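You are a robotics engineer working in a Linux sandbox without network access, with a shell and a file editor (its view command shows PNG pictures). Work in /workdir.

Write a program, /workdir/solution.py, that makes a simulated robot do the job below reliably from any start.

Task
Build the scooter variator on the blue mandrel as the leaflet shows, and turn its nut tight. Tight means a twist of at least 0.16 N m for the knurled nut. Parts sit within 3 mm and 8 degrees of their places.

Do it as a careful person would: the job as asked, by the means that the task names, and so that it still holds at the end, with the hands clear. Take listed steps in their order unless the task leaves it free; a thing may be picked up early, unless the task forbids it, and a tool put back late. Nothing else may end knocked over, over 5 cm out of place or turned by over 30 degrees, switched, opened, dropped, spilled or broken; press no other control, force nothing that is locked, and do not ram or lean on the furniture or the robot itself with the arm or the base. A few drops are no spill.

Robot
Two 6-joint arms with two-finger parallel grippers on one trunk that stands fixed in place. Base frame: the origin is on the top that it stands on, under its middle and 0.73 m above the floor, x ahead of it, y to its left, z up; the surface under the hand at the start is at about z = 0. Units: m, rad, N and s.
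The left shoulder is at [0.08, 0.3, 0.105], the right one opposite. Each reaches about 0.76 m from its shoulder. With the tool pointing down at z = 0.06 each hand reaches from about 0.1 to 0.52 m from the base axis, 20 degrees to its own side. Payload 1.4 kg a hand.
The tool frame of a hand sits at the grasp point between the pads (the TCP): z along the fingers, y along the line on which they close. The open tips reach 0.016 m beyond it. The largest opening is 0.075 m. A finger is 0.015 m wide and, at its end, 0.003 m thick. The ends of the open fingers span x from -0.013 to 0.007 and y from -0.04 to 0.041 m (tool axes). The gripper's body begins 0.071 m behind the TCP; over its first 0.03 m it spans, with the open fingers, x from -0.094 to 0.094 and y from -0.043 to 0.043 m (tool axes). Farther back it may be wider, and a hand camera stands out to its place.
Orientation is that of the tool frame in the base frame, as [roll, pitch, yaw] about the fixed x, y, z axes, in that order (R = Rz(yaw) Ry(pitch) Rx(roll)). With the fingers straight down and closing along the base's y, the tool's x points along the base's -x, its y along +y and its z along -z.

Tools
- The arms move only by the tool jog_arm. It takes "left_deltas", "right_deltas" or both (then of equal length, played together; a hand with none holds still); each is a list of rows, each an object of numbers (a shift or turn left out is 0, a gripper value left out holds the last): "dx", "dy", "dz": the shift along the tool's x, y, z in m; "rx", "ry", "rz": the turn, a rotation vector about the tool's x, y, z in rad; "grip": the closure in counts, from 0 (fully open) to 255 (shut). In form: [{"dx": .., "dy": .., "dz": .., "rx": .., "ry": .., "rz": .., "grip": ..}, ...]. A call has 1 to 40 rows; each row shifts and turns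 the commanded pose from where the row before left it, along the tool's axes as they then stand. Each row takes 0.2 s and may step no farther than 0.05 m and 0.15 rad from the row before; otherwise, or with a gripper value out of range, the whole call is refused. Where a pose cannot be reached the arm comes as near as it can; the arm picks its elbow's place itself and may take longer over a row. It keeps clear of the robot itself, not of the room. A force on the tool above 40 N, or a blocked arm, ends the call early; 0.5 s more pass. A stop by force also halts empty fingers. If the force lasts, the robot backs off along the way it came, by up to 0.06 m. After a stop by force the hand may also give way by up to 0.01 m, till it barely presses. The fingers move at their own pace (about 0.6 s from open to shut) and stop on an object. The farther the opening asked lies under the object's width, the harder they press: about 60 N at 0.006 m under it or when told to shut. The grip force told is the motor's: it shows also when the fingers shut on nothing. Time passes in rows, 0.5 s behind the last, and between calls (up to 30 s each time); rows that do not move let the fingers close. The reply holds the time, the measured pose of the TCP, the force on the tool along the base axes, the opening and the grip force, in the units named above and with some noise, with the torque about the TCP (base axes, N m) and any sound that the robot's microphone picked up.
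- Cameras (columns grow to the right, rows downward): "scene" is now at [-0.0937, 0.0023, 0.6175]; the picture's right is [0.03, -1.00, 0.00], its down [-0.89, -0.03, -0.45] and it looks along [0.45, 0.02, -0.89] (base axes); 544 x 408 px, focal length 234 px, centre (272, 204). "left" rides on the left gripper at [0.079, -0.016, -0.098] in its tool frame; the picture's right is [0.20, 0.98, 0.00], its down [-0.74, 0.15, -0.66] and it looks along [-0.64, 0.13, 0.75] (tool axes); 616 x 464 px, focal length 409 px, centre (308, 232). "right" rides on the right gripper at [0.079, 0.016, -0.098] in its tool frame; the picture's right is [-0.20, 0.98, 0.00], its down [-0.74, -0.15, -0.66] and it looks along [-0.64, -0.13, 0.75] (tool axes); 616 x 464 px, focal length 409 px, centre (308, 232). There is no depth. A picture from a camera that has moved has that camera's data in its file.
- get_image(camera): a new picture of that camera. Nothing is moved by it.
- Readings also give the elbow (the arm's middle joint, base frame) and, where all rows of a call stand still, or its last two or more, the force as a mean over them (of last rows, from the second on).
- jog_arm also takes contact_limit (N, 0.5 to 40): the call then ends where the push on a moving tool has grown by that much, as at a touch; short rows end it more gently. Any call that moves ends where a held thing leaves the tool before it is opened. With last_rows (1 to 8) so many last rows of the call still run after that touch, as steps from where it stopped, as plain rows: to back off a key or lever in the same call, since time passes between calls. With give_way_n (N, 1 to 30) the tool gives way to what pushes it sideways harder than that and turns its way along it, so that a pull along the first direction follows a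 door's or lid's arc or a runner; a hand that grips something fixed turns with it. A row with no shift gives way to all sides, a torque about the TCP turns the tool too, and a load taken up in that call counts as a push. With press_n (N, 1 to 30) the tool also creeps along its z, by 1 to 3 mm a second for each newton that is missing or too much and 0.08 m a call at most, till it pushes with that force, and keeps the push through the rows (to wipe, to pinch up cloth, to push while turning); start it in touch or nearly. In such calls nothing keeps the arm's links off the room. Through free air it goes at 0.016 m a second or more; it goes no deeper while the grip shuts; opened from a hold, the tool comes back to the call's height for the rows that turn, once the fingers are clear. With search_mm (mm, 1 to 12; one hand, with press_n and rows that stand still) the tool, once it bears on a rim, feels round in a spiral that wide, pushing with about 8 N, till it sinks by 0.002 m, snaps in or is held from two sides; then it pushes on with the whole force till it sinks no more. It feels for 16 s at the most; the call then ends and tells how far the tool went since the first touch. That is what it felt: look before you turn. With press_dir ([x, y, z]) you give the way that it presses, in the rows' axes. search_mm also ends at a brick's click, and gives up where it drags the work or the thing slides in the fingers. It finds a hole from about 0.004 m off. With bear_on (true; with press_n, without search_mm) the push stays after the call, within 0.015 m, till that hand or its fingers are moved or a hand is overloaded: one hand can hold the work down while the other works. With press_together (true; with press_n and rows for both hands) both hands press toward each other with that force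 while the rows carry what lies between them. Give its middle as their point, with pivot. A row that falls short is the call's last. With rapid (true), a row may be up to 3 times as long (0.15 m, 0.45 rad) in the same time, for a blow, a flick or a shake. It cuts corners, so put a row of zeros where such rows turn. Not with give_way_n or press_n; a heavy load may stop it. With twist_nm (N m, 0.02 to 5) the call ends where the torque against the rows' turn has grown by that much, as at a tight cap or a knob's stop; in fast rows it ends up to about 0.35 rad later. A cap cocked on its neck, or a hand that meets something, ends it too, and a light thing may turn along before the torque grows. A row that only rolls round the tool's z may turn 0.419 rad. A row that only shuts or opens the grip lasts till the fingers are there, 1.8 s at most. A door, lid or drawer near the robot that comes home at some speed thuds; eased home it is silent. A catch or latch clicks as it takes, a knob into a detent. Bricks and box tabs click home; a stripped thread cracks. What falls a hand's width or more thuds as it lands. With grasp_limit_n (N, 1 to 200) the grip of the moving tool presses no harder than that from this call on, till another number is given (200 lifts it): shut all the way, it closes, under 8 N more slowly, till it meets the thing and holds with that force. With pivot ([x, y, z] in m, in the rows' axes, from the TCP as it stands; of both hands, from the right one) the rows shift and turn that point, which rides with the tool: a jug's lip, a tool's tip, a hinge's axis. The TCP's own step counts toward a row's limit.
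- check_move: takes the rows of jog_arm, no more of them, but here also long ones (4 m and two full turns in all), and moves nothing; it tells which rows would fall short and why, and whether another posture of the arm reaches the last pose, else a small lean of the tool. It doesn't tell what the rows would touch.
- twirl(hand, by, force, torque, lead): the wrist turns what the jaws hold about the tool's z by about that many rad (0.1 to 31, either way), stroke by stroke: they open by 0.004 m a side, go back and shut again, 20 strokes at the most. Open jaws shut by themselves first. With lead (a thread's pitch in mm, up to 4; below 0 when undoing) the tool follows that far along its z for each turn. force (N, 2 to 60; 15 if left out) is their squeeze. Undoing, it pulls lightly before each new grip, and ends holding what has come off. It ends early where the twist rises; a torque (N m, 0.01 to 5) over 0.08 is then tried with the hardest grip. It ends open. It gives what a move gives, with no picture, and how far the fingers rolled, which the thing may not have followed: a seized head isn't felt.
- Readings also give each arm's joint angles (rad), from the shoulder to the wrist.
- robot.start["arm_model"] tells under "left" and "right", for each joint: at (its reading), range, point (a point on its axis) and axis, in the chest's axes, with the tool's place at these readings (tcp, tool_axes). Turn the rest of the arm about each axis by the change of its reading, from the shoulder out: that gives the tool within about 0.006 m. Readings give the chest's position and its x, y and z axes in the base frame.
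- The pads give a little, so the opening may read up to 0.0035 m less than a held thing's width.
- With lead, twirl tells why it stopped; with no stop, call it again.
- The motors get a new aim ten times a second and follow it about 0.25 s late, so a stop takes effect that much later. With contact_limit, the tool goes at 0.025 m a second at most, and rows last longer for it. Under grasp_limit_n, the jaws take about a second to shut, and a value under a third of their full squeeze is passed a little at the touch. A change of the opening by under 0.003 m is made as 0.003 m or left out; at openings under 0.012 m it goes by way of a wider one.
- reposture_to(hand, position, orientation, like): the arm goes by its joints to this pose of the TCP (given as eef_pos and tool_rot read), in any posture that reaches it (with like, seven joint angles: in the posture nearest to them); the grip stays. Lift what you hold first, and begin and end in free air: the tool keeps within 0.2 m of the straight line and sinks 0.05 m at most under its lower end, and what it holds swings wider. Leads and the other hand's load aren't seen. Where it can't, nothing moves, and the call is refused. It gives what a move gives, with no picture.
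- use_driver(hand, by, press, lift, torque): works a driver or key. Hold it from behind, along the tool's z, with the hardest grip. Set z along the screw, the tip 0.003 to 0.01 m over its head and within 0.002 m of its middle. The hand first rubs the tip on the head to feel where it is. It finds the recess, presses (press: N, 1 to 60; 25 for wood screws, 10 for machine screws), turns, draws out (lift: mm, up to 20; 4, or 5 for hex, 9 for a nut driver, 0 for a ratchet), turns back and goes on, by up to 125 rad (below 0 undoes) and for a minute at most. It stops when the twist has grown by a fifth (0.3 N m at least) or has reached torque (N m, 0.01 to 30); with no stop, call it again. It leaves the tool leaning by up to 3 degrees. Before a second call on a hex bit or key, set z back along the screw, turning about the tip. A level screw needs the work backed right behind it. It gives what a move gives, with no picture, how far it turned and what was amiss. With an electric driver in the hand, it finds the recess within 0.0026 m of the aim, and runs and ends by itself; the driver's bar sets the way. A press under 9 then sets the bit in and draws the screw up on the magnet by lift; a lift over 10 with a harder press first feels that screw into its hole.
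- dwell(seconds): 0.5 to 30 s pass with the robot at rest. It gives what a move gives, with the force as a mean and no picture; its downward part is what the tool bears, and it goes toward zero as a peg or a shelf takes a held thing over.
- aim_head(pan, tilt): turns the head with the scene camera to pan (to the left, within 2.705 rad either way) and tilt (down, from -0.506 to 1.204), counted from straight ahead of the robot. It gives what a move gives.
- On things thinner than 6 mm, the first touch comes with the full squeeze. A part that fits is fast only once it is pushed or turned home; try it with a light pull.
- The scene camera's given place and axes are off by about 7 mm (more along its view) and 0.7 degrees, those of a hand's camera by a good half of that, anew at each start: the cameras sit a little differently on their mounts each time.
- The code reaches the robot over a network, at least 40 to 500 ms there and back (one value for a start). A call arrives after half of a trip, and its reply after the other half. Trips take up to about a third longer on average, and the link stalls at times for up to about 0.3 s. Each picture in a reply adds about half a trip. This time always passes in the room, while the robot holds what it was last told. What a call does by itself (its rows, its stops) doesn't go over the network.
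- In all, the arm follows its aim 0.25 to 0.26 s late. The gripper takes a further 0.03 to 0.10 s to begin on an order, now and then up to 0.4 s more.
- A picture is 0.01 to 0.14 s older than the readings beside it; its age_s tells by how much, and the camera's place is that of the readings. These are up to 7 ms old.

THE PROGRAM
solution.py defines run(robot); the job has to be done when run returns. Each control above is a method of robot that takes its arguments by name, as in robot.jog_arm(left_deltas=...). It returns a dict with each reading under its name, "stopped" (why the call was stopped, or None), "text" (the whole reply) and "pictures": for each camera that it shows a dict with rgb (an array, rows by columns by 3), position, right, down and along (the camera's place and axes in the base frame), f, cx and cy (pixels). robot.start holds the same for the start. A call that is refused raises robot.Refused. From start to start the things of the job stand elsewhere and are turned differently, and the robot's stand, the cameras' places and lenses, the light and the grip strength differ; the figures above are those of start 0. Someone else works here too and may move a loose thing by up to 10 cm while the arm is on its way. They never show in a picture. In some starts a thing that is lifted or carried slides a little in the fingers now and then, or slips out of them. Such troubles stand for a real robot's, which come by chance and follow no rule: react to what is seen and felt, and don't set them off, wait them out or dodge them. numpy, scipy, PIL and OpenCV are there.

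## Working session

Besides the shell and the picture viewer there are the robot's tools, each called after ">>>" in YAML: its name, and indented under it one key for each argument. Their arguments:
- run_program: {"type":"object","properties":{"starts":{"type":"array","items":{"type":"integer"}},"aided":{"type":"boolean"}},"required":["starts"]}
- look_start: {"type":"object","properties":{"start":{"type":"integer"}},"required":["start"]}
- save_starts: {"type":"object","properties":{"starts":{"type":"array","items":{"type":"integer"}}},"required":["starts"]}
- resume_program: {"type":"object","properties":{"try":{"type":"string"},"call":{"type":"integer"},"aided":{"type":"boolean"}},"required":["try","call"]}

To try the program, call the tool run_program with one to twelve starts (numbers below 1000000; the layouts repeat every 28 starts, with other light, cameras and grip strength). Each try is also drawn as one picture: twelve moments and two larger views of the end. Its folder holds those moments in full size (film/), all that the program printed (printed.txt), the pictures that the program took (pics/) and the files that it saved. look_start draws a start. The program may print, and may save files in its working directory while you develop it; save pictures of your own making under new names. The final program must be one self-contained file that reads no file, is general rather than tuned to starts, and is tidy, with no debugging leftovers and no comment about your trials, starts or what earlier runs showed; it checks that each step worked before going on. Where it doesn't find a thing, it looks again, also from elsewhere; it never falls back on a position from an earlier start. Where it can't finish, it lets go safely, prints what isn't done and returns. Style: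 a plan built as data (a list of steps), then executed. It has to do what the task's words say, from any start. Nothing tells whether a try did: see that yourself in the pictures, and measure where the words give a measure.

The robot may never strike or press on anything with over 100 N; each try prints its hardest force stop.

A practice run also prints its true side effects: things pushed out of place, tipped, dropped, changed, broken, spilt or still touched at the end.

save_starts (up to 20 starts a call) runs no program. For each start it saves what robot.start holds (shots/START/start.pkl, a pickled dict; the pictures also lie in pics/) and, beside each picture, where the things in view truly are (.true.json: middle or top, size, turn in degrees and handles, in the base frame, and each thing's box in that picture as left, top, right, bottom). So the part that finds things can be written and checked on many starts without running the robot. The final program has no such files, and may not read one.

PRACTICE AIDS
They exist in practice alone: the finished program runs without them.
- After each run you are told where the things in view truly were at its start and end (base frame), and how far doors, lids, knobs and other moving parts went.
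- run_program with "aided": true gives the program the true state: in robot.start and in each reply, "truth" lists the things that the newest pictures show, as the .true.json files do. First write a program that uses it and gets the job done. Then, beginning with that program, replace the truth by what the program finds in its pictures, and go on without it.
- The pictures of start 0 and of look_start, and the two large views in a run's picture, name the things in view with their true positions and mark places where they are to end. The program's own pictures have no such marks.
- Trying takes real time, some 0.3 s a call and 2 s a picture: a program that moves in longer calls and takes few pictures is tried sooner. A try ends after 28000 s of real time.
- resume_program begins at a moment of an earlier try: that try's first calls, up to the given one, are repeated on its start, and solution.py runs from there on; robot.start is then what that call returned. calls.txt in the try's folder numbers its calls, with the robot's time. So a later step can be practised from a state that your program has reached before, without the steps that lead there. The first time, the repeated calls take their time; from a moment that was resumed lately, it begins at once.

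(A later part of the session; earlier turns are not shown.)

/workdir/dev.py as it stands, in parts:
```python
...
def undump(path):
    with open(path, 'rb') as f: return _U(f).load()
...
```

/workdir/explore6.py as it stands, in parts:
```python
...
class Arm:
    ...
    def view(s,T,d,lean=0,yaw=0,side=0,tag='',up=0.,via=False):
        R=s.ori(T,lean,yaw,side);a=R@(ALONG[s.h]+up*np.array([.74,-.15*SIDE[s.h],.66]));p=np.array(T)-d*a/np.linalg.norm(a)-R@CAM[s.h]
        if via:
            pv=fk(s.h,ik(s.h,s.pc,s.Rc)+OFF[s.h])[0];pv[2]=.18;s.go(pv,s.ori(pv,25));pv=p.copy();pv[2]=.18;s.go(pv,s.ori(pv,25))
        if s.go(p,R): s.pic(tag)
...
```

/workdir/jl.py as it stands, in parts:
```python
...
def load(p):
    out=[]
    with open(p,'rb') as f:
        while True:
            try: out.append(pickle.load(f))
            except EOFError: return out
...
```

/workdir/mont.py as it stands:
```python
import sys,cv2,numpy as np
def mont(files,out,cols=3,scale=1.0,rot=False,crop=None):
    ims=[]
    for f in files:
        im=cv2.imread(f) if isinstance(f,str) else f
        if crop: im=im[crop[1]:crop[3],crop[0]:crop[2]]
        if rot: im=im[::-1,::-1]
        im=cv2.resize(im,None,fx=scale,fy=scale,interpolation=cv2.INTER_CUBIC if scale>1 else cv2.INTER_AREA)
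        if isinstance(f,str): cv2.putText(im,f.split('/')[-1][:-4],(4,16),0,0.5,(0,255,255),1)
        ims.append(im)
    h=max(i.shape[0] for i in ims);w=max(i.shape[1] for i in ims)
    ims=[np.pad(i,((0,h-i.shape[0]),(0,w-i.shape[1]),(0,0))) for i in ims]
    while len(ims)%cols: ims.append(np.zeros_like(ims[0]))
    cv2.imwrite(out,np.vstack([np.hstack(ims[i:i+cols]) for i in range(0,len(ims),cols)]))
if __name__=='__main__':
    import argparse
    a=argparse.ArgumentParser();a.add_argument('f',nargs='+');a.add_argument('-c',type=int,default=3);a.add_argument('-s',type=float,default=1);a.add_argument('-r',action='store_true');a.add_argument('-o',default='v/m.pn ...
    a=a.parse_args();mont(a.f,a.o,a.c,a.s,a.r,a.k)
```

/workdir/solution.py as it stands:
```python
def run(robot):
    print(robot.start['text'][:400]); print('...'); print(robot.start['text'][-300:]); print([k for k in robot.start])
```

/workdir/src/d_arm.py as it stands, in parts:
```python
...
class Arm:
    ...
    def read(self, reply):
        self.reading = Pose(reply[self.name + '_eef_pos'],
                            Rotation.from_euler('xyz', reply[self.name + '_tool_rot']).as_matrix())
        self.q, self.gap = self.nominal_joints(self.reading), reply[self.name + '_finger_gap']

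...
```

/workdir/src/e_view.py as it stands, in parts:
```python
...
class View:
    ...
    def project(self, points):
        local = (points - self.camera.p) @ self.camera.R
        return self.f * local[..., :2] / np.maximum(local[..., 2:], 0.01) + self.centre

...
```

```bash
cd /workdir; cat src/l_handle.py src/m_build.py src/z_plan.py
```

```text
# ---------------------------------------------------------------- handling things

class Handler(Watcher):
    """Picks parts up, puts them down, and moves them about till the left arm can take them to the mandrel."""

    def travel(self, arm, tool):
        arm.travel(arm.joints(tool), self.bench.obstacles(arm.held))

    def pick(self, arm, part, plan):
        """Looks at the part from just outside its grip, takes it and lifts it."""
        kind, tool = part.kind, plan.pick.tool
        on_part, outside, arm.width = part.pose.inv() @ tool, entry(tool, kind), plan.grip.width
        arm.grip(arm.width + OPENING)
        self.travel(arm, tool.shifted(outside))
        for attempt in range(4):
            arm.settle(tool.shifted(outside), side=outside, anew=attempt == 0)
            self.see_part(part, arm.look())
            tool = part.pose @ on_part
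            error = tool.shifted(outside) - arm.pose()
            if norm(error[:2]) < 2.5 * MM and norm(error[3:]) < 3 * DEG:
                break
        if norm(tool.p - plan.pick.tool.p) > 6 * MM and not is_roomy(arm, tool, arm.width, self.bench.obstacles(part)):
            raise Trouble(f'the {kind.name} has been moved')
        if kind is FIXED_PULLEY:
            tool = tool @ Pose([2 * MM, 0, 0])
        arm.way_out, arm.mishaps = [tool.shifted(outside)], arm.mishaps + [tool]
        arm.go_straight(tool, 8 * MM)
        note('at grip', (tool - arm.pose()) * 1e3)  #DEV
        arm.settle(tool, (1.5 * MM, 1.5 * MM), tries=2, side=outside, learn=0.2)
        note('at grip', (tool - arm.pose()) * 1e3)  #DEV
        if norm(tool(TIPS) - arm.pose()(TIPS)) > 4 * MM:
            raise Trouble(f'something is in the way at the {kind.name}')
        arm.grip(0)
        meant, got, middle = on_part.inv(), arm.pose().inv() @ part.pose, kind.shape.middle
        twist = np.r_[got(middle) - meant(middle), (got - meant)[3:]] * [1, 0, 1, 0, 1, 0]
        arm.held, arm.in_hand, part.score = part, nudge_about(meant, twist, meant(middle)), 0.0
        note('gap', round(arm.gap * 1e3, 1), arm.width * 1e3)  #DEV
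        if not arm.is_holding():
            raise Trouble(f'the {kind.name} was missed')
        lift = max(35 * MM, SHAFT_TOP + 8 * MM - part.pose.p[2]) if part.aloft else 35 * MM
        arm.way_out, part.aloft = [arm.pose().raised(lift)], False
        arm.go_straight(arm.way_out[0], 7 * MM, learn=0.3)
        arm.way_out, arm.mishaps = [], arm.mishaps[:-1]
        self.see_hold(arm, arm.look(), first=True)

    def place_for_held(self, arm, *goals):
        """How to put the held part down at the first of these goals that allows it."""
        grip, obstacles = Grip(arm.in_hand.inv(), arm.width, 0), self.bench.obstacles(arm.held)
        for goal in goals:
            place = plan_place(arm, grip, goal, obstacles)
            if place.tool:
                return place
        raise Trouble(f'the {arm.held.kind.name} is held askew')

    def let_go(self, arm, lift):
        """Opens the fingers and takes them away."""
        kind, tool = arm.held.kind, arm.pose()
        tool = tool.shifted(entry(tool, kind)) if kind is FIXED_PULLEY else tool
        arm.grip(arm.width + LET_GO)
        arm.held, arm.way_out = None, [tool, *arm.way_out[-1:]]
        if kind is FIXED_PULLEY:
            arm.go_straight(tool, 7 * MM)
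        arm.go_straight(tool.raised(lift), 10 * MM)
        arm.way_out = []

    def put_down(self, arm, *goals):
        part, place = arm.held, self.place_for_held(arm, *goals)
        self.travel(arm, place.tool.raised(goals[0].lift))
        arm.settle(place.tool.raised(goals[0].lift), (3 * MM, 3 * MM), tries=1)
        self.see_hold(arm, arm.look())
        place = self.place_for_held(arm, Goal(Pose.stack([place.part]), goals[0].lift), *goals)
        arm.go_straight(place.tool.raised(place.spare + 8 * MM), 8 * MM, learn=0.3)
        arm.go_straight(place.tool.raised(place.spare), 4 * MM)
        note('put down', (arm.pose() - place.tool) * 1e3)  #DEV
        part.pose, part.staged = part.kind.settled(arm.pose() @ arm.in_hand), True
        self.let_go(arm, goals[0].lift)
        self.see_part(part, arm.look())

    def lay_aside(self, arm):
        """Puts the held part down on a free place, in the best attitude that its hold allows."""
        goals = [list(self.staging_goals(arm.held.kind, spot)) for spot in self.free_spots(arm.held, arm)]
        self.put_down(arm, *itertools.chain(*zip(*goals)))

    # ------------------------------------------------ moving parts to better places

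    def free_spots(self, part, arm):
        """Roomy places on the bench that this arm and the left one reach well."""
        ground = self.bench.ground
        room = cKDTree(self.bench.obstacles(part)[:, :2]).query(ground)[0] - part.kind.shape.radius
        far = np.array([norm(ground - one.base[:2]) for one in (self.left, arm)])
        cost = (1.5 * fade(room, 0.1, 0.02) + (room < 0.03) * 9 + (abs(far - 0.3) / 0.15).max(0) ** 2
                + 9 * (norm(ground - part.middle[:2]) < 0.03))
        for _ in range(5):
            spot = ground[cost.argmin()]
            cost = cost + 9 * (norm(ground - spot) < 0.05)
            yield spot

    def staging_goals(self, kind, spot):
        """Ways to lay the part there: as it is fitted, so that it tips into that attitude, or any way that is left."""
        outward = bearing(spot - self.left.base[:2])
        yaws = [rot_z(outward + (turn + half) * DEG) for turn in (0, -20, 20, -40, 40) for half in (0, 180)]
        tilts = [exp([*axis, 0]) for axis in ring(14 * DEG, 4)]
        for attitudes in ([yaw @ kind.usual[0] for yaw in yaws],
                          [yaw @ tilt @ kind.usual[0] for yaw in yaws for tilt in tilts],
                          [yaw @ R for yaw in yaws for R in kind.usual[1:] + kind.rare if R is not OVERTURNED]):
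            if attitudes:
                yield Goal(alike(kind, [kind.resting(R, spot) for R in attitudes]), 36 * MM)

    def staging_plan(self, part):
        arms, obstacles = [arm for arm in self.arms if arm.bench_tint is not None], self.bench.obstacles(part)
        for level in range(3):
            options = []
            for arm in arms:
                if can_pick(arm, part.kind, part.pose, obstacles):
                    for spot in self.free_spots(part, arm):
                        goal = next(itertools.islice(self.staging_goals(part.kind, spot), level, None), None)
                        plan = goal and plan_move(arm, part.kind, part.pose, goal, obstacles, 2.5)
                        if plan:
                            options.append((plan.cost + 0.3 * (arm is self.right), arm, plan, goal))
                            break
            if options:
                return min(options, key=lambda option: option[0])[1:]
        return None

    def stage(self, part):
        """Moves a part to where the left arm can take it well; tells whether there was a way to."""
        found = part.kind is not FIXED_PULLEY and self.staging_plan(part)
        if not found:
            return False
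        arm, plan, goal = found
        note('stage', part.kind.name, arm.name, part.kind.grips.index(plan.grip), round(plan.cost, 2), plan.place.spare, part.pose.p * 1e3, plan.place.tool.p * 1e3)  #DEV
        if arm is self.right:
            self.left.park(self.bench.obstacles())
        self.pick(arm, part, plan)
        self.put_down(arm, Goal(Pose.stack([plan.place.part]), goal.lift), goal)
        if arm is self.right:
            arm.park(self.bench.obstacles())
        return True

    def hindrance(self, part, goal):
        """The loose part that is most in the way of taking this one to its goal."""
        loose = [other for other in self.bench.parts if other.kind in KIT and not other.fitted and other is not part]
        plan = plan_move(self.left, part.kind, part.pose, goal, self.bench.obstacles(part, *loose))
        if not plan or not loose:
            return None
        q = self.left.joints(plan.pick.tool.shifted(entry(plan.pick.tool, part.kind) / 2))
        return min(loose, key=lambda other: self.left.clearance(q, plan.grip.width + OPENING, other.pose(other.kind.shape.skin)))

    def prepare(self, kind, goal):
        """A loose part of this kind and the plan that takes it to the goal; parts are moved about till there is one."""
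        for _ in range(5):
            parts = sorted(self.bench.all(kind, False), key=lambda part: (not part.staged, norm(part.middle - self.left.base)))
            for part in parts:
                plan = plan_move(self.left, kind, part.pose, goal, self.bench.obstacles(part), 3.0 if part.staged else 1.35)
                if plan:
                    return part, plan
            if not any(self.stage(part) for part in parts):
                for part in parts:
                    part.staged = True
                    if not plan_move(self.left, kind, part.pose, goal, self.bench.obstacles(part)):
                        other = self.hindrance(part, goal)
                        if other and self.stage(other):
                            break
        raise Trouble(f'there is no way to take the {kind.name} to its place')

    # ------------------------------------------------ after a trouble

    def withdraw(self, arm):
        """Takes the hand out of whatever it is in, and finds out whether it still holds its part."""
        arm.read(self.robot.dwell(seconds=1))
        if arm.held and not arm.is_holding():
            arm.held.pose, arm.held.lost = arm.pose() @ arm.in_hand, True
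            arm.held = None
        if arm.way_out and not arm.held:
            arm.grip(min(arm.gap, arm.width) + LET_GO)
        while arm.way_out:
            arm.go_straight(arm.way_out.pop(0), 8 * MM)

    def recover(self):
        """Frees the hands and looks again at the place of the trouble, till all parts are known once more."""
        places = [arm.pose().p for arm in self.arms if arm.pose().p[2] < 0.2]
        for arm in self.arms:
            self.withdraw(arm)
            if arm.held and arm.held.kind is not FIXED_PULLEY:
                self.lay_aside(arm)
        if not self.mandrel or self.left.held:
            return
        self.right.park(self.bench.obstacles())
        self.left.grip(0)
        gone = [part for part in self.bench.parts if part.lost]
        places = [part.middle for part in gone] or places
        if any(norm((place - self.surveyed.p)[:2]) < 0.08 for place in places):
            views = self.stack_views()
            places = [part.middle for part in gone if not (views and self.find_on_stack(part, views))]
        self.bench.parts = [part for part in self.bench.parts if not part.lost]
        for place in places:
            self.look_round(place)
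        self.look_for_missing()

    def clear_hands(self):
        """Puts down whatever is held and takes the hands away."""
        for arm in self.arms:
            for action in (self.withdraw, lambda one: one.held and self.lay_aside(one),
                           lambda one: one.park(self.bench.obstacles(one.held))):
                try:
                    action(arm)
                except Trouble as trouble:
                    print(f'While clearing the hands: {trouble}.')
# ---------------------------------------------------------------- building

THREAD_LEAD = 1.75 * MM / (2 * np.pi)
POST_GRIPS = grips(3.5, (40, 0, 44), (0, 1, 0), -UP, (20, 0, 40, -20, -40), (3,))
POST_ABOVE_SEAT = 14.5 * MM
TIGHT_TWIST = 0.25


class Builder(Handler):
    """Puts the parts on the mandrel and turns the nut."""

    def goal(self, kind):
        seats = self.seats(kind)
        lift = SHAFT_TOP + 8 * MM - SEATS[kind] if kind in SEATS else 33 * MM
        if kind is NUT:
            return Goal(Pose.stack([seats[0] @ spin(bearing(seats[0].p - self.left.base) + 35 * DEG - seats[0].yaw)]), lift)
        return Goal(alike(kind, seats), lift)

    def fetch(self, kind):
        """Brings a part of this kind over the stack; gives the tool's pose at its seat."""
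        arm, goals = self.left, [self.goal(kind)]
        if not arm.held:
            if kind is FIXED_PULLEY:
                self.see_fins(self.bench.all(kind)[0])
            part, plan = self.prepare(kind, goals[0])
            goals.insert(0, Goal(Pose.stack([plan.place.part]), goals[0].lift))
            note('plan', kind.name, kind.grips.index(plan.grip), round(plan.cost, 2), plan.place.spare, arm.joints(plan.pick.tool), arm.joints(plan.place.tool))  #DEV
            if kind.large:
                arm.grip(plan.grip.width + OPENING)
                self.travel(arm, plan.place.tool.raised(goals[0].lift + 4 * MM))
                arm.settle(plan.place.tool.raised(goals[0].lift), tries=1, anew=True)
                self.see_stack(arm.look())
            self.pick(arm, part, plan)
        tool = self.place_for_held(arm, *goals).tool
        self.travel(arm, tool.raised(goals[0].lift + 4 * MM))
        arm.way_out = [tool.raised(goals[0].lift)]
        return tool

    def aim(self, arm, tool, lift, within):
        """Brings the held part over its seat, by pictures that show both; tells how to put it there."""
        part, kind = arm.held, arm.held.kind
        for attempt in range(6):
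            arm.settle(self.above(tool, lift), within, arm.in_hand(kind.shape.middle), anew=attempt == 0)
            view, wanted = arm.look(), tool @ arm.in_hand
            self.see_hold(arm, view)
            if not kind.large:
                self.see_stack(view, part)
            seat = nearest_alike(kind, self.seats(kind), wanted)
            tool, error = seat @ arm.in_hand.inv(), self.above(seat, lift)(kind.shape.middle) - part.middle
            error, askew = error @ rot_z(-arm.side * arm.q[0]), norm((seat - part.pose)[3:])
            note('aim', error * 1e3, round(askew / DEG, 1))  #DEV
            if (abs(error[:2]) < within).all() and askew < 2 * DEG:
                break
        return self.place_for_held(arm, Goal(Pose.stack([seat]), self.goal(kind).lift))

    def sink(self, arm, tool, height):
        """Lowers the tool to a height over this pose; tells by how much it is held up."""
        arm.go_straight(self.above(tool, height), 4 * MM)
        note('sink', round(height * 1e3), (arm.pose() - self.above(tool, height)) * 1e3, _R.last['left_contact_force'])  #DEV
        return (arm.pose().p - self.above(tool, height).p)[2]

    def lower(self, arm, tool, heights):
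        """Lowers the held ring down the shaft through these heights, feeling round wherever it is held up."""
        for height in heights:
            radii = [4 * MM, 3 * MM, 2 * MM, 1 * MM]
            while (short := self.sink(arm, tool, height)) > 3.3 * MM:
                if not radii:
                    raise Trouble(f'the {arm.held.kind.name} does not go down the shaft')
                press = self.above(tool, max(height - 2 * MM, height + short - 7 * MM))
                arm.follow([arm.joints(press.shifted([*xy, 0])) for xy in [*ring(radii.pop(), 10), (0, 0)]])
            tool = tool.shifted((arm.pose().p - self.above(tool, height).p) * [0.5, 0.5, 0])

    def thread(self, arm, tool):
        """Takes the held ring down the shaft to its seat."""
        kind = arm.held.kind
        top = SHAFT_TOP - SEATS[kind] - (9 * MM if kind is FIXED_PULLEY else 0)
        place = self.aim(arm, tool, top + 5 * MM, (0.9 * MM, 0.8 * MM))
        self.lower(arm, place.tool, [*np.arange(top - 7 * MM, place.spare + 3 * MM, -10 * MM), place.spare])
        return place

    def nest(self, arm, tool):
        """Lowers the held roller into its pocket."""
        for _ in range(5):
            place = self.aim(arm, tool, 18 * MM, (0.8 * MM, 0.6 * MM))
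            if self.sink(arm, place.tool, place.spare) < 3 * MM:
                return place
            tool = place.tool
            arm.go_straight(self.above(tool, 22 * MM), 6 * MM)
        raise Trouble('the roller does not go into its pocket')

    def straddle(self, arm, tool):
        """Lowers the held slide over its post, and then into the notch; the pulley turns with it till it is there."""
        for _ in range(10):
            place = self.aim(arm, tool, POST_ABOVE_SEAT + 3 * MM, (0.5 * MM, 0.4 * MM))
            tool = place.tool
            if self.sink(arm, tool, POST_ABOVE_SEAT - 5 * MM) < 3 * MM:
                for shift in np.array([0, 1, -1, 2, -2, 3, -3]) * MM:
                    aside = tool.shifted(shift * place.part.R[:, 1])
                    if shift:
                        arm.go_straight(self.above(aside, POST_ABOVE_SEAT - 4 * MM), 2 * MM)
                    if self.sink(arm, aside, place.spare) < 3 * MM:
                        return place
            if CFG.get('peek'): self.see_hold(arm, arm.look())  #DEV
            arm.go_straight(self.above(tool, POST_ABOVE_SEAT + 7 * MM), 6 * MM)
        raise Trouble('the slide does not go onto its post')

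    def put_on(self, kind, count=1):
        """Takes parts of this kind to their seats till so many are on the stack."""
        arm = self.left
        while len(self.bench.all(kind, True)) < count:
            if kind not in SEATS:
                self.bring_seat_in_reach(kind)
            tool = self.fetch(kind)
            part, place = arm.held, {ROLLER: self.nest, SLIDE: self.straddle}.get(kind, self.thread)(arm, tool)
            part.pose, way_out = place.part, arm.way_out
            self.let_go(arm, 20 * MM)
            if kind is not FIXED_PULLEY:
                arm.way_out = way_out
            self.see_seated(part, arm.look())
            arm.go_straight(arm.pose().raised(max(self.goal(kind).lift - 20 * MM if kind in SEATS else 0, 15 * MM)), 14 * MM)
            arm.way_out = []

    # ------------------------------------------------ turning things on the shaft

    def turned(self, pose, turn, lead=0.0):
        """The pose, taken round the shaft (clockwise from above if turn > 0) and down the thread."""
        base = self.mandrel.pose
        return base @ Pose(-turn * lead * UP, rot_z(-turn)) @ base.inv() @ pose

    def stroke(self, tool, turn, lead=0.0, step=0.1):
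        """The joint readings, as far as the arm has them, that take the tool round the shaft."""
        angles = np.linspace(0, turn, int(abs(turn) / step) + 2)[1:]
        path = self.left.joints(Pose.stack([self.turned(tool, angle, lead) for angle in angles]))
        return list(path[:np.argmax(np.r_[self.left.leeway(path), -1] < 0.02)])

    def turning_hold(self, part, choices, turn):
        """The best hold on a part of the stack from which the hand can turn it so far; its tool is None if there is none."""
        def judge(tool):
            return crowding(min(self.left.clearance(self.left.joints(self.turned(tool, share * turn).raised(lift)),
                                                    choices[0].width + OPENING, obstacles if share == 0 else others)
                                for share in (0, 0.5, 1) for lift in (0, 20 * MM))), 0.0

        obstacles, others = self.bench.obstacles(), self.bench.obstacles(*self.turning_parts())
        poses = alike(part.kind, [part.pose])
        tools = Pose.stack([poses[k] @ grip.tool for grip in choices for k in range(len(poses.p))])
        costs = np.max([strain(self.left, self.turned(tools, share * turn), (0, 25 * MM * UP))
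                        for share in np.linspace(0, 1, 5)], 0)
        return best_hold(costs + np.repeat([grip.cost for grip in choices], len(poses.p)), tools, judge, 3.0)

    def turning_parts(self):
        return [part for part in self.stack() if part.kind in (SLIDING_PULLEY, ROLLER, RAMP_PLATE, SLIDE)]

    def turn(self, part, choices, turn, along):
        """Turns a part of the stack, and some others along with it; tells whether the arm has a way to."""
        arm, hold = self.left, self.turning_hold(part, choices, turn)
        if not hold.tool:
            return False
        on_part, arm.width = part.pose.inv() @ hold.tool, choices[0].width
        arm.grip(arm.width + OPENING)
        self.travel(arm, self.above(hold.tool, 25 * MM))
        arm.settle(self.above(hold.tool, 20 * MM), anew=True)
        self.see_stack(arm.look())
        tool = part.pose @ on_part
        arm.way_out = [self.above(tool, 25 * MM)]
        arm.go_straight(tool, 6 * MM)
        arm.settle(tool, tries=2, learn=0.2)
        arm.grip(0, grasp_limit_n=15)
        arm.way_out = [self.above(self.turned(tool, turn), 25 * MM)]
        arm.follow(self.stroke(arm.pose(), turn))
        arm.grip(arm.width + LET_GO, grasp_limit_n=200)
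        for other in along:
            other.pose = self.turned(other.pose, turn)
        arm.go_straight(arm.way_out.pop())
        self.see_stack(arm.look())
        return True

    def bring_seat_in_reach(self, kind):
        """Turns the sliding pulley, by a post or by the ramp plate, till the arm reaches a free seat well."""
        def ease(turn):
            goal = self.goal(kind)
            return min(strain(self.left, self.turned(goal.poses, turn) @ grip.tool, (0, goal.lift * UP)).min() + grip.cost
                       for grip in kind.grips[:2 if kind is ROLLER else 20])

        handle, = self.bench.all(RAMP_PLATE, True) or self.bench.all(SLIDING_PULLEY)
        if ease(0) > 1.0 and (kind is ROLLER or self.bench.all(SLIDE, True)):
            for turn in sorted((60 * DEG, -60 * DEG), key=ease):
                note('turn', turn, ease(0), ease(turn))  #DEV
                if ease(turn) < ease(0) and self.turn(handle, POST_GRIPS if kind is ROLLER else RAMP_PLATE.grips, turn,
                                                      self.turning_parts()):
                    break

    def true_up_ramp(self):
        """Turns the ramp plate till the posts stand in the middle of its notches."""
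        (ramp,), (pulley,) = self.bench.all(RAMP_PLATE), self.bench.all(SLIDING_PULLEY)
        for _ in range(4):
            askew = wrap(ramp.pose.yaw - pulley.pose.yaw, RAMP_PLATE.period)
            note('ramp askew', askew / DEG)  #DEV
            if abs(askew) < 1.3 * DEG or not self.turn(ramp, RAMP_PLATE.grips, askew, [ramp]):
                break

    def start_nut(self):
        """Sets the nut on the thread and turns it in by a stroke."""
        arm = self.left
        if self.bench.all(NUT, True):
            return
        place = self.aim(arm, self.fetch(NUT), SHAFT_TOP + 5 * MM - SEATS[NUT], (0.8 * MM, 0.7 * MM))
        self.lower(arm, place.tool, [10 * MM])
        arm.follow(self.stroke(self.above(place.tool, 6 * MM), 100 * DEG, THREAD_LEAD))
        arm.go_straight(arm.pose().raised(0.5 * MM))
        arm.held.pose = arm.pose() @ arm.in_hand
        self.let_go(arm, 20 * MM)
        self.see_nut(arm.look())

    def turn_nut(self, tool, turn, squeeze):
        """One stroke on the nut, and the way back; tells by how much the twist grew, and whether that stopped it."""
        arm, path = self.left, self.stroke(tool, turn, THREAD_LEAD, 0.08)
        arm.way_out = [self.above(tool, 25 * MM)]
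        arm.settle(tool, (1.5 * MM, 1.5 * MM), tries=2, learn=0.2)
        arm.grip(0, grasp_limit_n=squeeze)
        if not arm.is_holding():
            raise Trouble('the nut was missed')
        reply = arm.follow(path, twist_nm=TIGHT_TWIST)
        done = int(np.argmin([abs(q - arm.q).max() for q in path]))
        note('stroke', done, len(path), round(arm.gap * 1e3, 1), (arm.pose() - arm.pose(path[done])) * 1e3, reply['left_ft_torque'], reply['left_grasp_force'], reply['stopped'])  #DEV
        arm.grip(arm.width + 16 * MM, grasp_limit_n=200)
        arm.follow(path[:done:2][::-1] + [arm.joints(tool)])
        return bool(reply['stopped'])

    def tighten(self):
        """Turns the nut down, stroke by stroke, till it is in its seat and has twice stopped the hand by its twist."""
        self.start_nut()
        arm, (nut,) = self.left, self.bench.all(NUT)
        for turn in np.array([140, 110, 80, 50]) * DEG:
            hold = self.turning_hold(nut, NUT.grips, turn)
            if hold.tool:
                break
        else:
            raise Trouble('the nut is out of reach')
        on_axis, arm.width, stops = Pose(nut.pose.p).inv() @ hold.tool, NUT.grips[0].width, 0
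        arm.grip(arm.width + 16 * MM)
        self.travel(arm, self.above(hold.tool, 20 * MM))
        arm.go_straight(self.above(hold.tool, 3 * MM))
        for _ in range(int(60 / turn)):
            height = self.see_nut(arm.look())
            stopped = self.turn_nut(Pose(nut.pose.p) @ on_axis, turn, CFG.get('squeeze', 30))
            stops = stops + 1 if stopped and height < 1.2 * MM else 0
            if stops == 2:
                return
        raise Trouble('the nut does not get tight')
# ---------------------------------------------------------------- the plan

Step = namedtuple('Step', 'name action arguments')
ATTEMPTS = 6

PLAN = [
    Step('find the parts', Builder.survey, ()),
    Step('put on the fixed pulley', Builder.put_on, (FIXED_PULLEY,)),
    Step('put on the shim', Builder.put_on, (SHIM,)),
    Step('put on the boss', Builder.put_on, (BOSS,)),
    Step('put on the sliding pulley', Builder.put_on, (SLIDING_PULLEY,)),
    *(Step(f'put in roller {number} of 6', Builder.put_on, (ROLLER, number)) for number in range(1, 7)),
    Step('put on the ramp plate', Builder.put_on, (RAMP_PLATE,)),
    Step('true up the ramp plate', Builder.true_up_ramp, ()),
    *(Step(f'put on slide {number} of 3', Builder.put_on, (SLIDE, number)) for number in range(1, 4)),
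    Step('put on the spacer', Builder.put_on, (SPACER,)),
    Step('start the nut', Builder.start_nut, ()),
    Step('turn the nut tight', Builder.tighten, ()),
]


def carry_out(builder, step):
    """Tries a step, and again after each trouble; tells whether it got done."""
    for attempt in range(ATTEMPTS):
        try:
            if attempt:
                builder.recover()
            step.action(builder, *step.arguments)
            return True
        except (Trouble, builder.robot.Refused) as trouble:
            print(f'{step.name}: {trouble}.')
            note('TROUBLE', trouble)  #DEV
    return False


def run(robot):
    builder, undone = Builder(robot), []
    for number, step in enumerate(PLAN):
        builder = checkpoint(builder, number)  #DEV
        if builder is None: return  #DEV
        if number < builder.first: continue  #DEV
        if not carry_out(builder, step):
            undone = PLAN[number:]
            break
    builder.clear_hands()
    print('Not done: ' + '; '.join(step.name for step in undone) if undone else 'The variator is built and its nut is tight.')
```

```bash
cd /workdir; cat dev.py off.py mk.py build.py; ls
```

```text
# ================= development harness (not in the final file)
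import pickle, sys, time, io, os
np.set_printoptions(precision=1, suppress=True, linewidth=220)
_LOG = []
def note(*a):
    with open('notes.txt', 'a') as f: print(f'[{_R.n if _R else 0} {_R.clock if _R else 0:.0f}]', *a, file=f)
_R = None
def joints(tag, arm, *a):
    if _R:
        with open('joints.pkl', 'ab') as f: pickle.dump((tag, _R.n, arm.name, arm.q, arm.command, bool(arm.held) and arm.held.kind.name, *a), f)
class _P(pickle.Pickler):
    def persistent_id(self, o):
        if isinstance(o, _Robot): return 'robot'
        if type(o).__name__ == 'Kind': return 'kind:' + o.name
        if isinstance(o, type) and globals().get(o.__name__) is o: return 'class:' + o.__name__
    def reducer_override(self, o):
        if globals().get(type(o).__name__) is type(o) and type(o).__name__ in ('Pose', 'Arm', 'View', 'Part', 'Bench', 'Builder', 'Grid'):
            return object.__new__, (type(o),), o.__dict__
        return NotImplemented
class _U(pickle.Unpickler):
    def persistent_load(self, k):
        if k == 'robot': return _R
        if k.startswith('kind:'): return [x for x in globals().values() if type(x).__name__ == 'Kind' and x.name == k[5:]][0]
        return globals()[k[6:]]
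def dump(name, o):
    with open(name + '.pkl', 'wb') as f: _P(f).dump(o)
def undump(path):
    with open(path, 'rb') as f: return _U(f).load()
class _Robot:
    def __init__(s, r): s.r, s.start, s.Refused, s.n, s.clock, s.truth = r, r.start, r.Refused, 0, 0, None
    def __getattr__(s, k):
        def call(**kw):
            s.n += 1
            o = getattr(s.r, k)(**kw); s.clock = o.get('clock', s.clock); s.last = o
            if o.get('truth'): s.truth = o['truth']
            tail = o['text'].split('head pan')[-1].split('\n', 1)[1:] if 'head pan' in o['text'] else [o['text'][:80]]
            with open('texts.txt', 'a') as f: print(s.n, s.clock, k, ''.join(tail)[:400].replace('\n', ' | '), [x for x in o['text'].split('\n') if 'sound' in x or 'heard' in x] or '', file=f)
            return o
        return call
import json, glob
CFG = json.load(open('/workdir/cfg.json')) if os.path.exists('/workdir/cfg.json') else {}
def start_number(): return int(os.getcwd().split('start')[-1].split('_')[0])
def cached(job):
    path = f'/workdir/cache/{start_number()}.pkl'
    if not CFG.get('cache') or not os.path.exists(path): return False
    arms, job.bench, job.middle = undump(path); job.grid = Grid((-0.05, job.middle - 0.45), (0.72, 0.85), 2 * MM)
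    for a, b in zip(job.arms, arms): a.offsets, a.shift, a.mount, a.bench_tint = b.offsets, b.shift, b.mount, b.bench_tint
    for p in job.bench.parts: p.staged = False
    job.begin_stack()
    return True
def checkpoint(job, number):
    if number == 0:
        job.first = 0
        if CFG.get('resume'):
            job = undump('/workdir/runs/' + CFG['resume']); _R.n = job.calls
            for a in job.arms: a.read(_R.start) if 'left_eef_pos' in _R.start else 0
    elif number > job.first:
        job.first, job.calls = number, _R.n; dump(f'job{number}_call{_R.n}', job)
    if number >= job.first: note('=====', number, PLAN[number].name)
    return None if number > CFG.get('last', 99) else job
def overlay(view, shape, pose, screens=(), zoom=300, pad=14):
    uv = view.project(pose(shape.hull.corners)); lo = np.clip(uv.min(0) - pad, 0, view.size - 30).astype(int); hi = np.clip(uv.max(0) + pad, lo + 30, view.size).astype(int)
    im = view.rgb[lo[1]:hi[1], lo[0]:hi[0], ::-1]; im = (255 * (im / max(120, np.percentile(im, 99.5))).clip(0, 1) ** .7).astype(np.uint8); z = zoom / max(im.shape[:2]); im = cv2.resize(im, None, fx=z, fy=z, interpolation=cv2.INTER_CUBIC)
    for u in (view.project(pose(visible_edges(shape, pose, view, screens)[0])) - lo + .5) * z - .5: cv2.circle(im, tuple(np.round(u * 4).astype(int)), 3, (255, 0, 255), -1, cv2.LINE_AA, 2)
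    return im[::-1, ::-1].copy()
def show(tag, view, thing, found, screens=(), before=None):
    shape = thing.kind.shape if hasattr(thing, 'kind') else thing; before = before or thing.pose; name = thing.kind.name if hasattr(thing, 'kind') else ''
    d = np.r_[(found.pose(shape.middle) - before(shape.middle)) * 1e3, (found.pose - before)[3:] / DEG]
    if tag == 'hold': d = np.r_[d[:3] @ view.tool.R, d[3:] @ view.tool.R]
    note(tag, name, round(found.score, 2), found.count, d)
    if not _R: return
    os.makedirs('ov', exist_ok=True); im = overlay(view, shape, found.pose, screens, 380); cv2.putText(im, f'{_R.n} {tag} {found.score:.2f}', (3, 14), 0, .5, (0, 255, 255)); cv2.imwrite(f'ov/{_R.n:04d}_{tag}.jpg', im)
    if CFG.get('views'): dump(f'ov/{_R.n:04d}_{tag}', (view, thing if name else None, found.pose, before))
    for t in (_R.truth or []) if name and tag != 'stack' else []:
        if name in t['name'] and 'rest' not in t['name'] and norm(found.pose(shape.middle) - t['centre']) < .03: note('   truth', (found.pose(shape.middle) - t['centre']) * 1e3, 'tilt', t['tilt'], round(angle_between(found.pose.R[:, 2], UP) / DEG, 1), 'yaw', t['yaw'], round(found.pose.yaw / DEG, 1))
_run = run
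def run(robot):
    global _R
    _R = _Robot(robot); t = time.time()
    try: _run(_R)
    except Exception:
        import traceback; note(traceback.format_exc()); raise
import build,json,glob,time,sys
exec(build.source())
from mont import mont
STARTS=[0,2,5,8,9,11,13,15,17,22,23,27]
def truth(k):
    out=[]
    for f in ('scene','left','right'):
        for t in json.load(open(f'shots/{k}/pics/000_{f}.true.json'))['things']:
            if not any(t['name']==o['name'] and t['centre']==o['centre'] for o in out): out.append(t)
    return out
def cal(k): return undump(f'runs/008_start{k}/cal.pkl')
KEY={'blue mandrel':'mandrel','finned fixed pulley':'fixed','brass shim':'shim','steel boss':'boss','sliding pulley':'sliding','orange roller':'roller','gold ramp plate':'ramp','white slide':'slide','dark spacer':'spacer','knurled nut':'nut'}
def true_pose(t):
    k=KEY[t['name']];c=np.array(t['centre']);y=t['yaw']*DEG;z=t['foot_top_z']
    if k=='roller' and z[1]-z[0]>.017: return Pose(c,rot_z(y)@rot_x(np.pi/2))@Pose([0,0,-.0075])
    return Pose([c[0],c[1],z[0]],rot_z(y+(30*DEG if k in('sliding','ramp') else 0)))
def over(view,items,zoom=300,pad=10,screens=()):
    uv=np.concatenate([view.project(p(s.hull.corners)) for s,p in items]);lo=np.clip(uv.min(0)-pad,0,view.size-10).astype(int);hi=np.clip(uv.max(0)+pad,lo+10,view.size).astype(int)
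    im=view.rgb[lo[1]:hi[1],lo[0]:hi[0],::-1];im=(255*(im/max(120,np.percentile(im,99.5))).clip(0,1)**.75).astype(np.uint8);z=zoom/max(im.shape[:2]);im=cv2.resize(im,None,fx=z,fy=z,interpolation=cv2.INTER_CUBIC)
    for s,p in items:
        pts,_=visible_edges(s,p,view,[(a,b) for a,b in list(items)+list(screens) if b is not p])
        for u in (view.project(p(pts))-lo+.5)*z-.5: cv2.circle(im,tuple(np.round(u*4).astype(int)),3,(255,0,255),-1,cv2.LINE_AA,2)
    return im
def tune(make,par,steps,cases,free,rounds=3,reaches=(2,1.5,1.5)):
    "cases: [pose, views, screens]"
    def score(par,keep=False):
        s=make(**par);tot=0;n=0
        for c in cases:
            f=fit(s,c[0],c[1],free,c[2],reaches);tot+=f.score*f.count;n+=f.count
            if keep: c[0]=f.pose
        return tot/n
    best=score(par,True)
    for r in range(rounds):
        for k,st in steps.items():
            for d in (st/2**r,-st/2**r):
                while True:
                    p2={**par,k:round(par[k]+d,2)};s=score(p2)
                    if s<=best: break
                    best,par=s,p2
        best=score(par,True);print(round(best,3),par)
    return par
KIND={'mandrel':MANDREL,'fixed':FIXED_PULLEY,'shim':SHIM,'boss':BOSS,'sliding':SLIDING_PULLEY,'roller':ROLLER,'ramp':RAMP_PLATE,'slide':SLIDE,'spacer':SPACER,'nut':NUT}
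SHAPES={k:v.shape for k,v in KIND.items()}
def cal2(k):
    arms,views=cal(k);m=truth(k)[0]['centre'];m=[t for t in truth(k) if 'mandrel' in t['name']][0]['centre']
    x,y=np.mgrid[.1:.42:.005,-.25:.25:.005].reshape(2,-1);G=np.c_[x,y+m[1],0*x]
    for who in (*arms,None):
        vs=[v for v in views if v.arm is who]
        if not vs: continue
        b=np.median(np.concatenate([v.tint_at(G) for v in vs]),0)
        for v in vs: v.bench_tint=b
    return arms,views,np.array(m)
"python mk.py EXTRA.py '{cfg}': dev build with an extra script appended"
import build,sys
s=build.source()
if sys.argv[1]!='-': s+=open(sys.argv[1]).read()
open('solution.py','w').write(s);open('cfg.json','w').write(sys.argv[2])
import glob,sys
def source(dev=True):
    s='\n\n'.join(open(f).read() for f in ['/workdir/src/head.py']+sorted(glob.glob('/workdir/src/?_*.py')))
    s=s.replace('cv2.setNumThreads(1)\n\n\n','cv2.setNumThreads(1)\n\n')
    if dev: return s+open('/workdir/dev.py').read()
    return ''.join(l for l in s.splitlines(True) if not l.rstrip().endswith('#DEV'))
if __name__=='__main__': open('/workdir/solution.py','w').write(source('final' not in sys.argv))
a.txt
b.txt
ba.py
back0.npy
back13.npy
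bak
base0.py
base1.py
build.py
cache
cache_old
cal0.py
calib_dev.py
cfg.json
chk.py
col.py
dev.py
e1.py
e2.py
ed.py
explore6.py
fingers.pkl
fit1.py
g1.py
g2.py
g3.py
g4.py
g5.py
g6.py
geo.py
jl.py
k_job_old.py
kin.py
mk.py
mont.py
off.py
pics
pics.py
prof.py
runs
s1.py
s2.py
s3.py
s4.py
s5.py
shots
solution.py
src
start0
t1.py
t10.py
t11.py
t12.py
t13.py
t14.py
t15.py
t16.py
t17.py
t18.py
t19.py
t2.py
t20.py
t21.py
t22.py
t23.py
t24.py
t25.py
t26.py
t3.py
t30.py
t31.py
t4.py
t5.py
t6.py
t7.py
t8.py
t9.py
v
x0.pkl
x1.py
x2.py
z_survey.py
```

```bash
cd /workdir; cat > u1.py <<'E'
exec(open('off.py').read())
import pickle
L=pickle.load(open('v/slides.pkl','rb')); print(len(L)); print(L[:5])
E
timeout 200 python u1.py; cat mont.py; ls runs | tr '\n' ' '; ls runs/014_start2/ov | wc -l; ls start0 start0/pics
```

```text
147
['runs/014_start13/ov/0596_part.pkl', 'runs/014_start13/ov/0613_part.pkl', 'runs/014_start13/ov/0635_part.pkl', 'runs/014_start13/ov/0654_part.pkl', 'runs/014_start13/ov/0671_part.pkl']
import sys,cv2,numpy as np
def mont(files,out,cols=3,scale=1.0,rot=False,crop=None):
    ims=[]
    for f in files:
        im=cv2.imread(f) if isinstance(f,str) else f
        if crop: im=im[crop[1]:crop[3],crop[0]:crop[2]]
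        if rot: im=im[::-1,::-1]
        im=cv2.resize(im,None,fx=scale,fy=scale,interpolation=cv2.INTER_CUBIC if scale>1 else cv2.INTER_AREA)
        if isinstance(f,str): cv2.putText(im,f.split('/')[-1][:-4],(4,16),0,0.5,(0,255,255),1)
        ims.append(im)
    h=max(i.shape[0] for i in ims);w=max(i.shape[1] for i in ims)
    ims=[np.pad(i,((0,h-i.shape[0]),(0,w-i.shape[1]),(0,0))) for i in ims]
    while len(ims)%cols: ims.append(np.zeros_like(ims[0]))
    cv2.imwrite(out,np.vstack([np.hstack(ims[i:i+cols]) for i in range(0,len(ims),cols)]))
if __name__=='__main__':
    import argparse
    a=argparse.ArgumentParser();a.add_argument('f',nargs='+');a.add_argument('-c',type=int,default=3);a.add_argument('-s',type=float,default=1);a.add_argument('-r',action='store_true');a.add_argument('-o',default='v/m.png');a.add_argument('-k',type=int,nargs=4)
    a=a.parse_args();mont(a.f,a.o,a.c,a.s,a.r,a.k)
003_start0 004_start0 005_start0 006_start0 007_start0 007_start1 007_start2 007_start3 008_start0 008_start11 008_start13 008_start15 008_start17 008_start2 008_start22 008_start23 008_start27 008_start5 008_start8 008_start9 009_start15 010_start11 010_start2 011_start0 011_start11 011_start13 011_start17 011_start2 011_start23 011_start5 011_start8 011_start9 012_start11 012_start13 012_start17 012_start2 012_start22 012_start5 012_start9 013_start11 013_start13 013_start17 013_start2 013_start22 013_start5 013_start9 014_start0 014_start13 014_start17 014_start2 014_start22 014_start27 014_start5 014_start9 015_start2 318
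start0:
pics

start0/pics:
000_left.json
000_left.png
000_right.json
000_right.png
000_scene.json
000_scene.png
```

```bash
cd /workdir; cat > u1.py <<'E'
exec(open('off.py').read())
import pickle
L=pickle.load(open('v/slides.pkl','rb'))
def crop(view,shape,pose,zoom=330,pad=14):
    uv = view.project(pose(shape.hull.corners)); lo = np.clip(uv.min(0) - pad, 0, view.size - 30).astype(int); hi = np.clip(uv.max(0) + pad, lo + 30, view.size).astype(int)
    im = view.rgb[lo[1]:hi[1], lo[0]:hi[0], ::-1].astype(float); a,b=np.percentile(im,1),np.percentile(im,99.7)
    im=(255*((im-a)/(b-a)).clip(0,1)**1.5).astype(np.uint8); z = zoom / max(im.shape[:2]); im = cv2.resize(im, None, fx=z, fy=z, interpolation=cv2.INTER_LANCZOS4)
    return im[::-1,::-1].copy()
ims=[]
for i in range(0,147,7):
    v,part,pose,before=undump(L[i])
    im=crop(v,SLIDE.shape,before); cv2.putText(im,str(i)+L[i][12:-4].replace('/ov/',' '),(2,12),0,.45,(0,255,255)); ims.append(im)
mont(ims[:20],'v/m.png',5)
E
timeout 200 python u1.py
```

```text
(no output)
```

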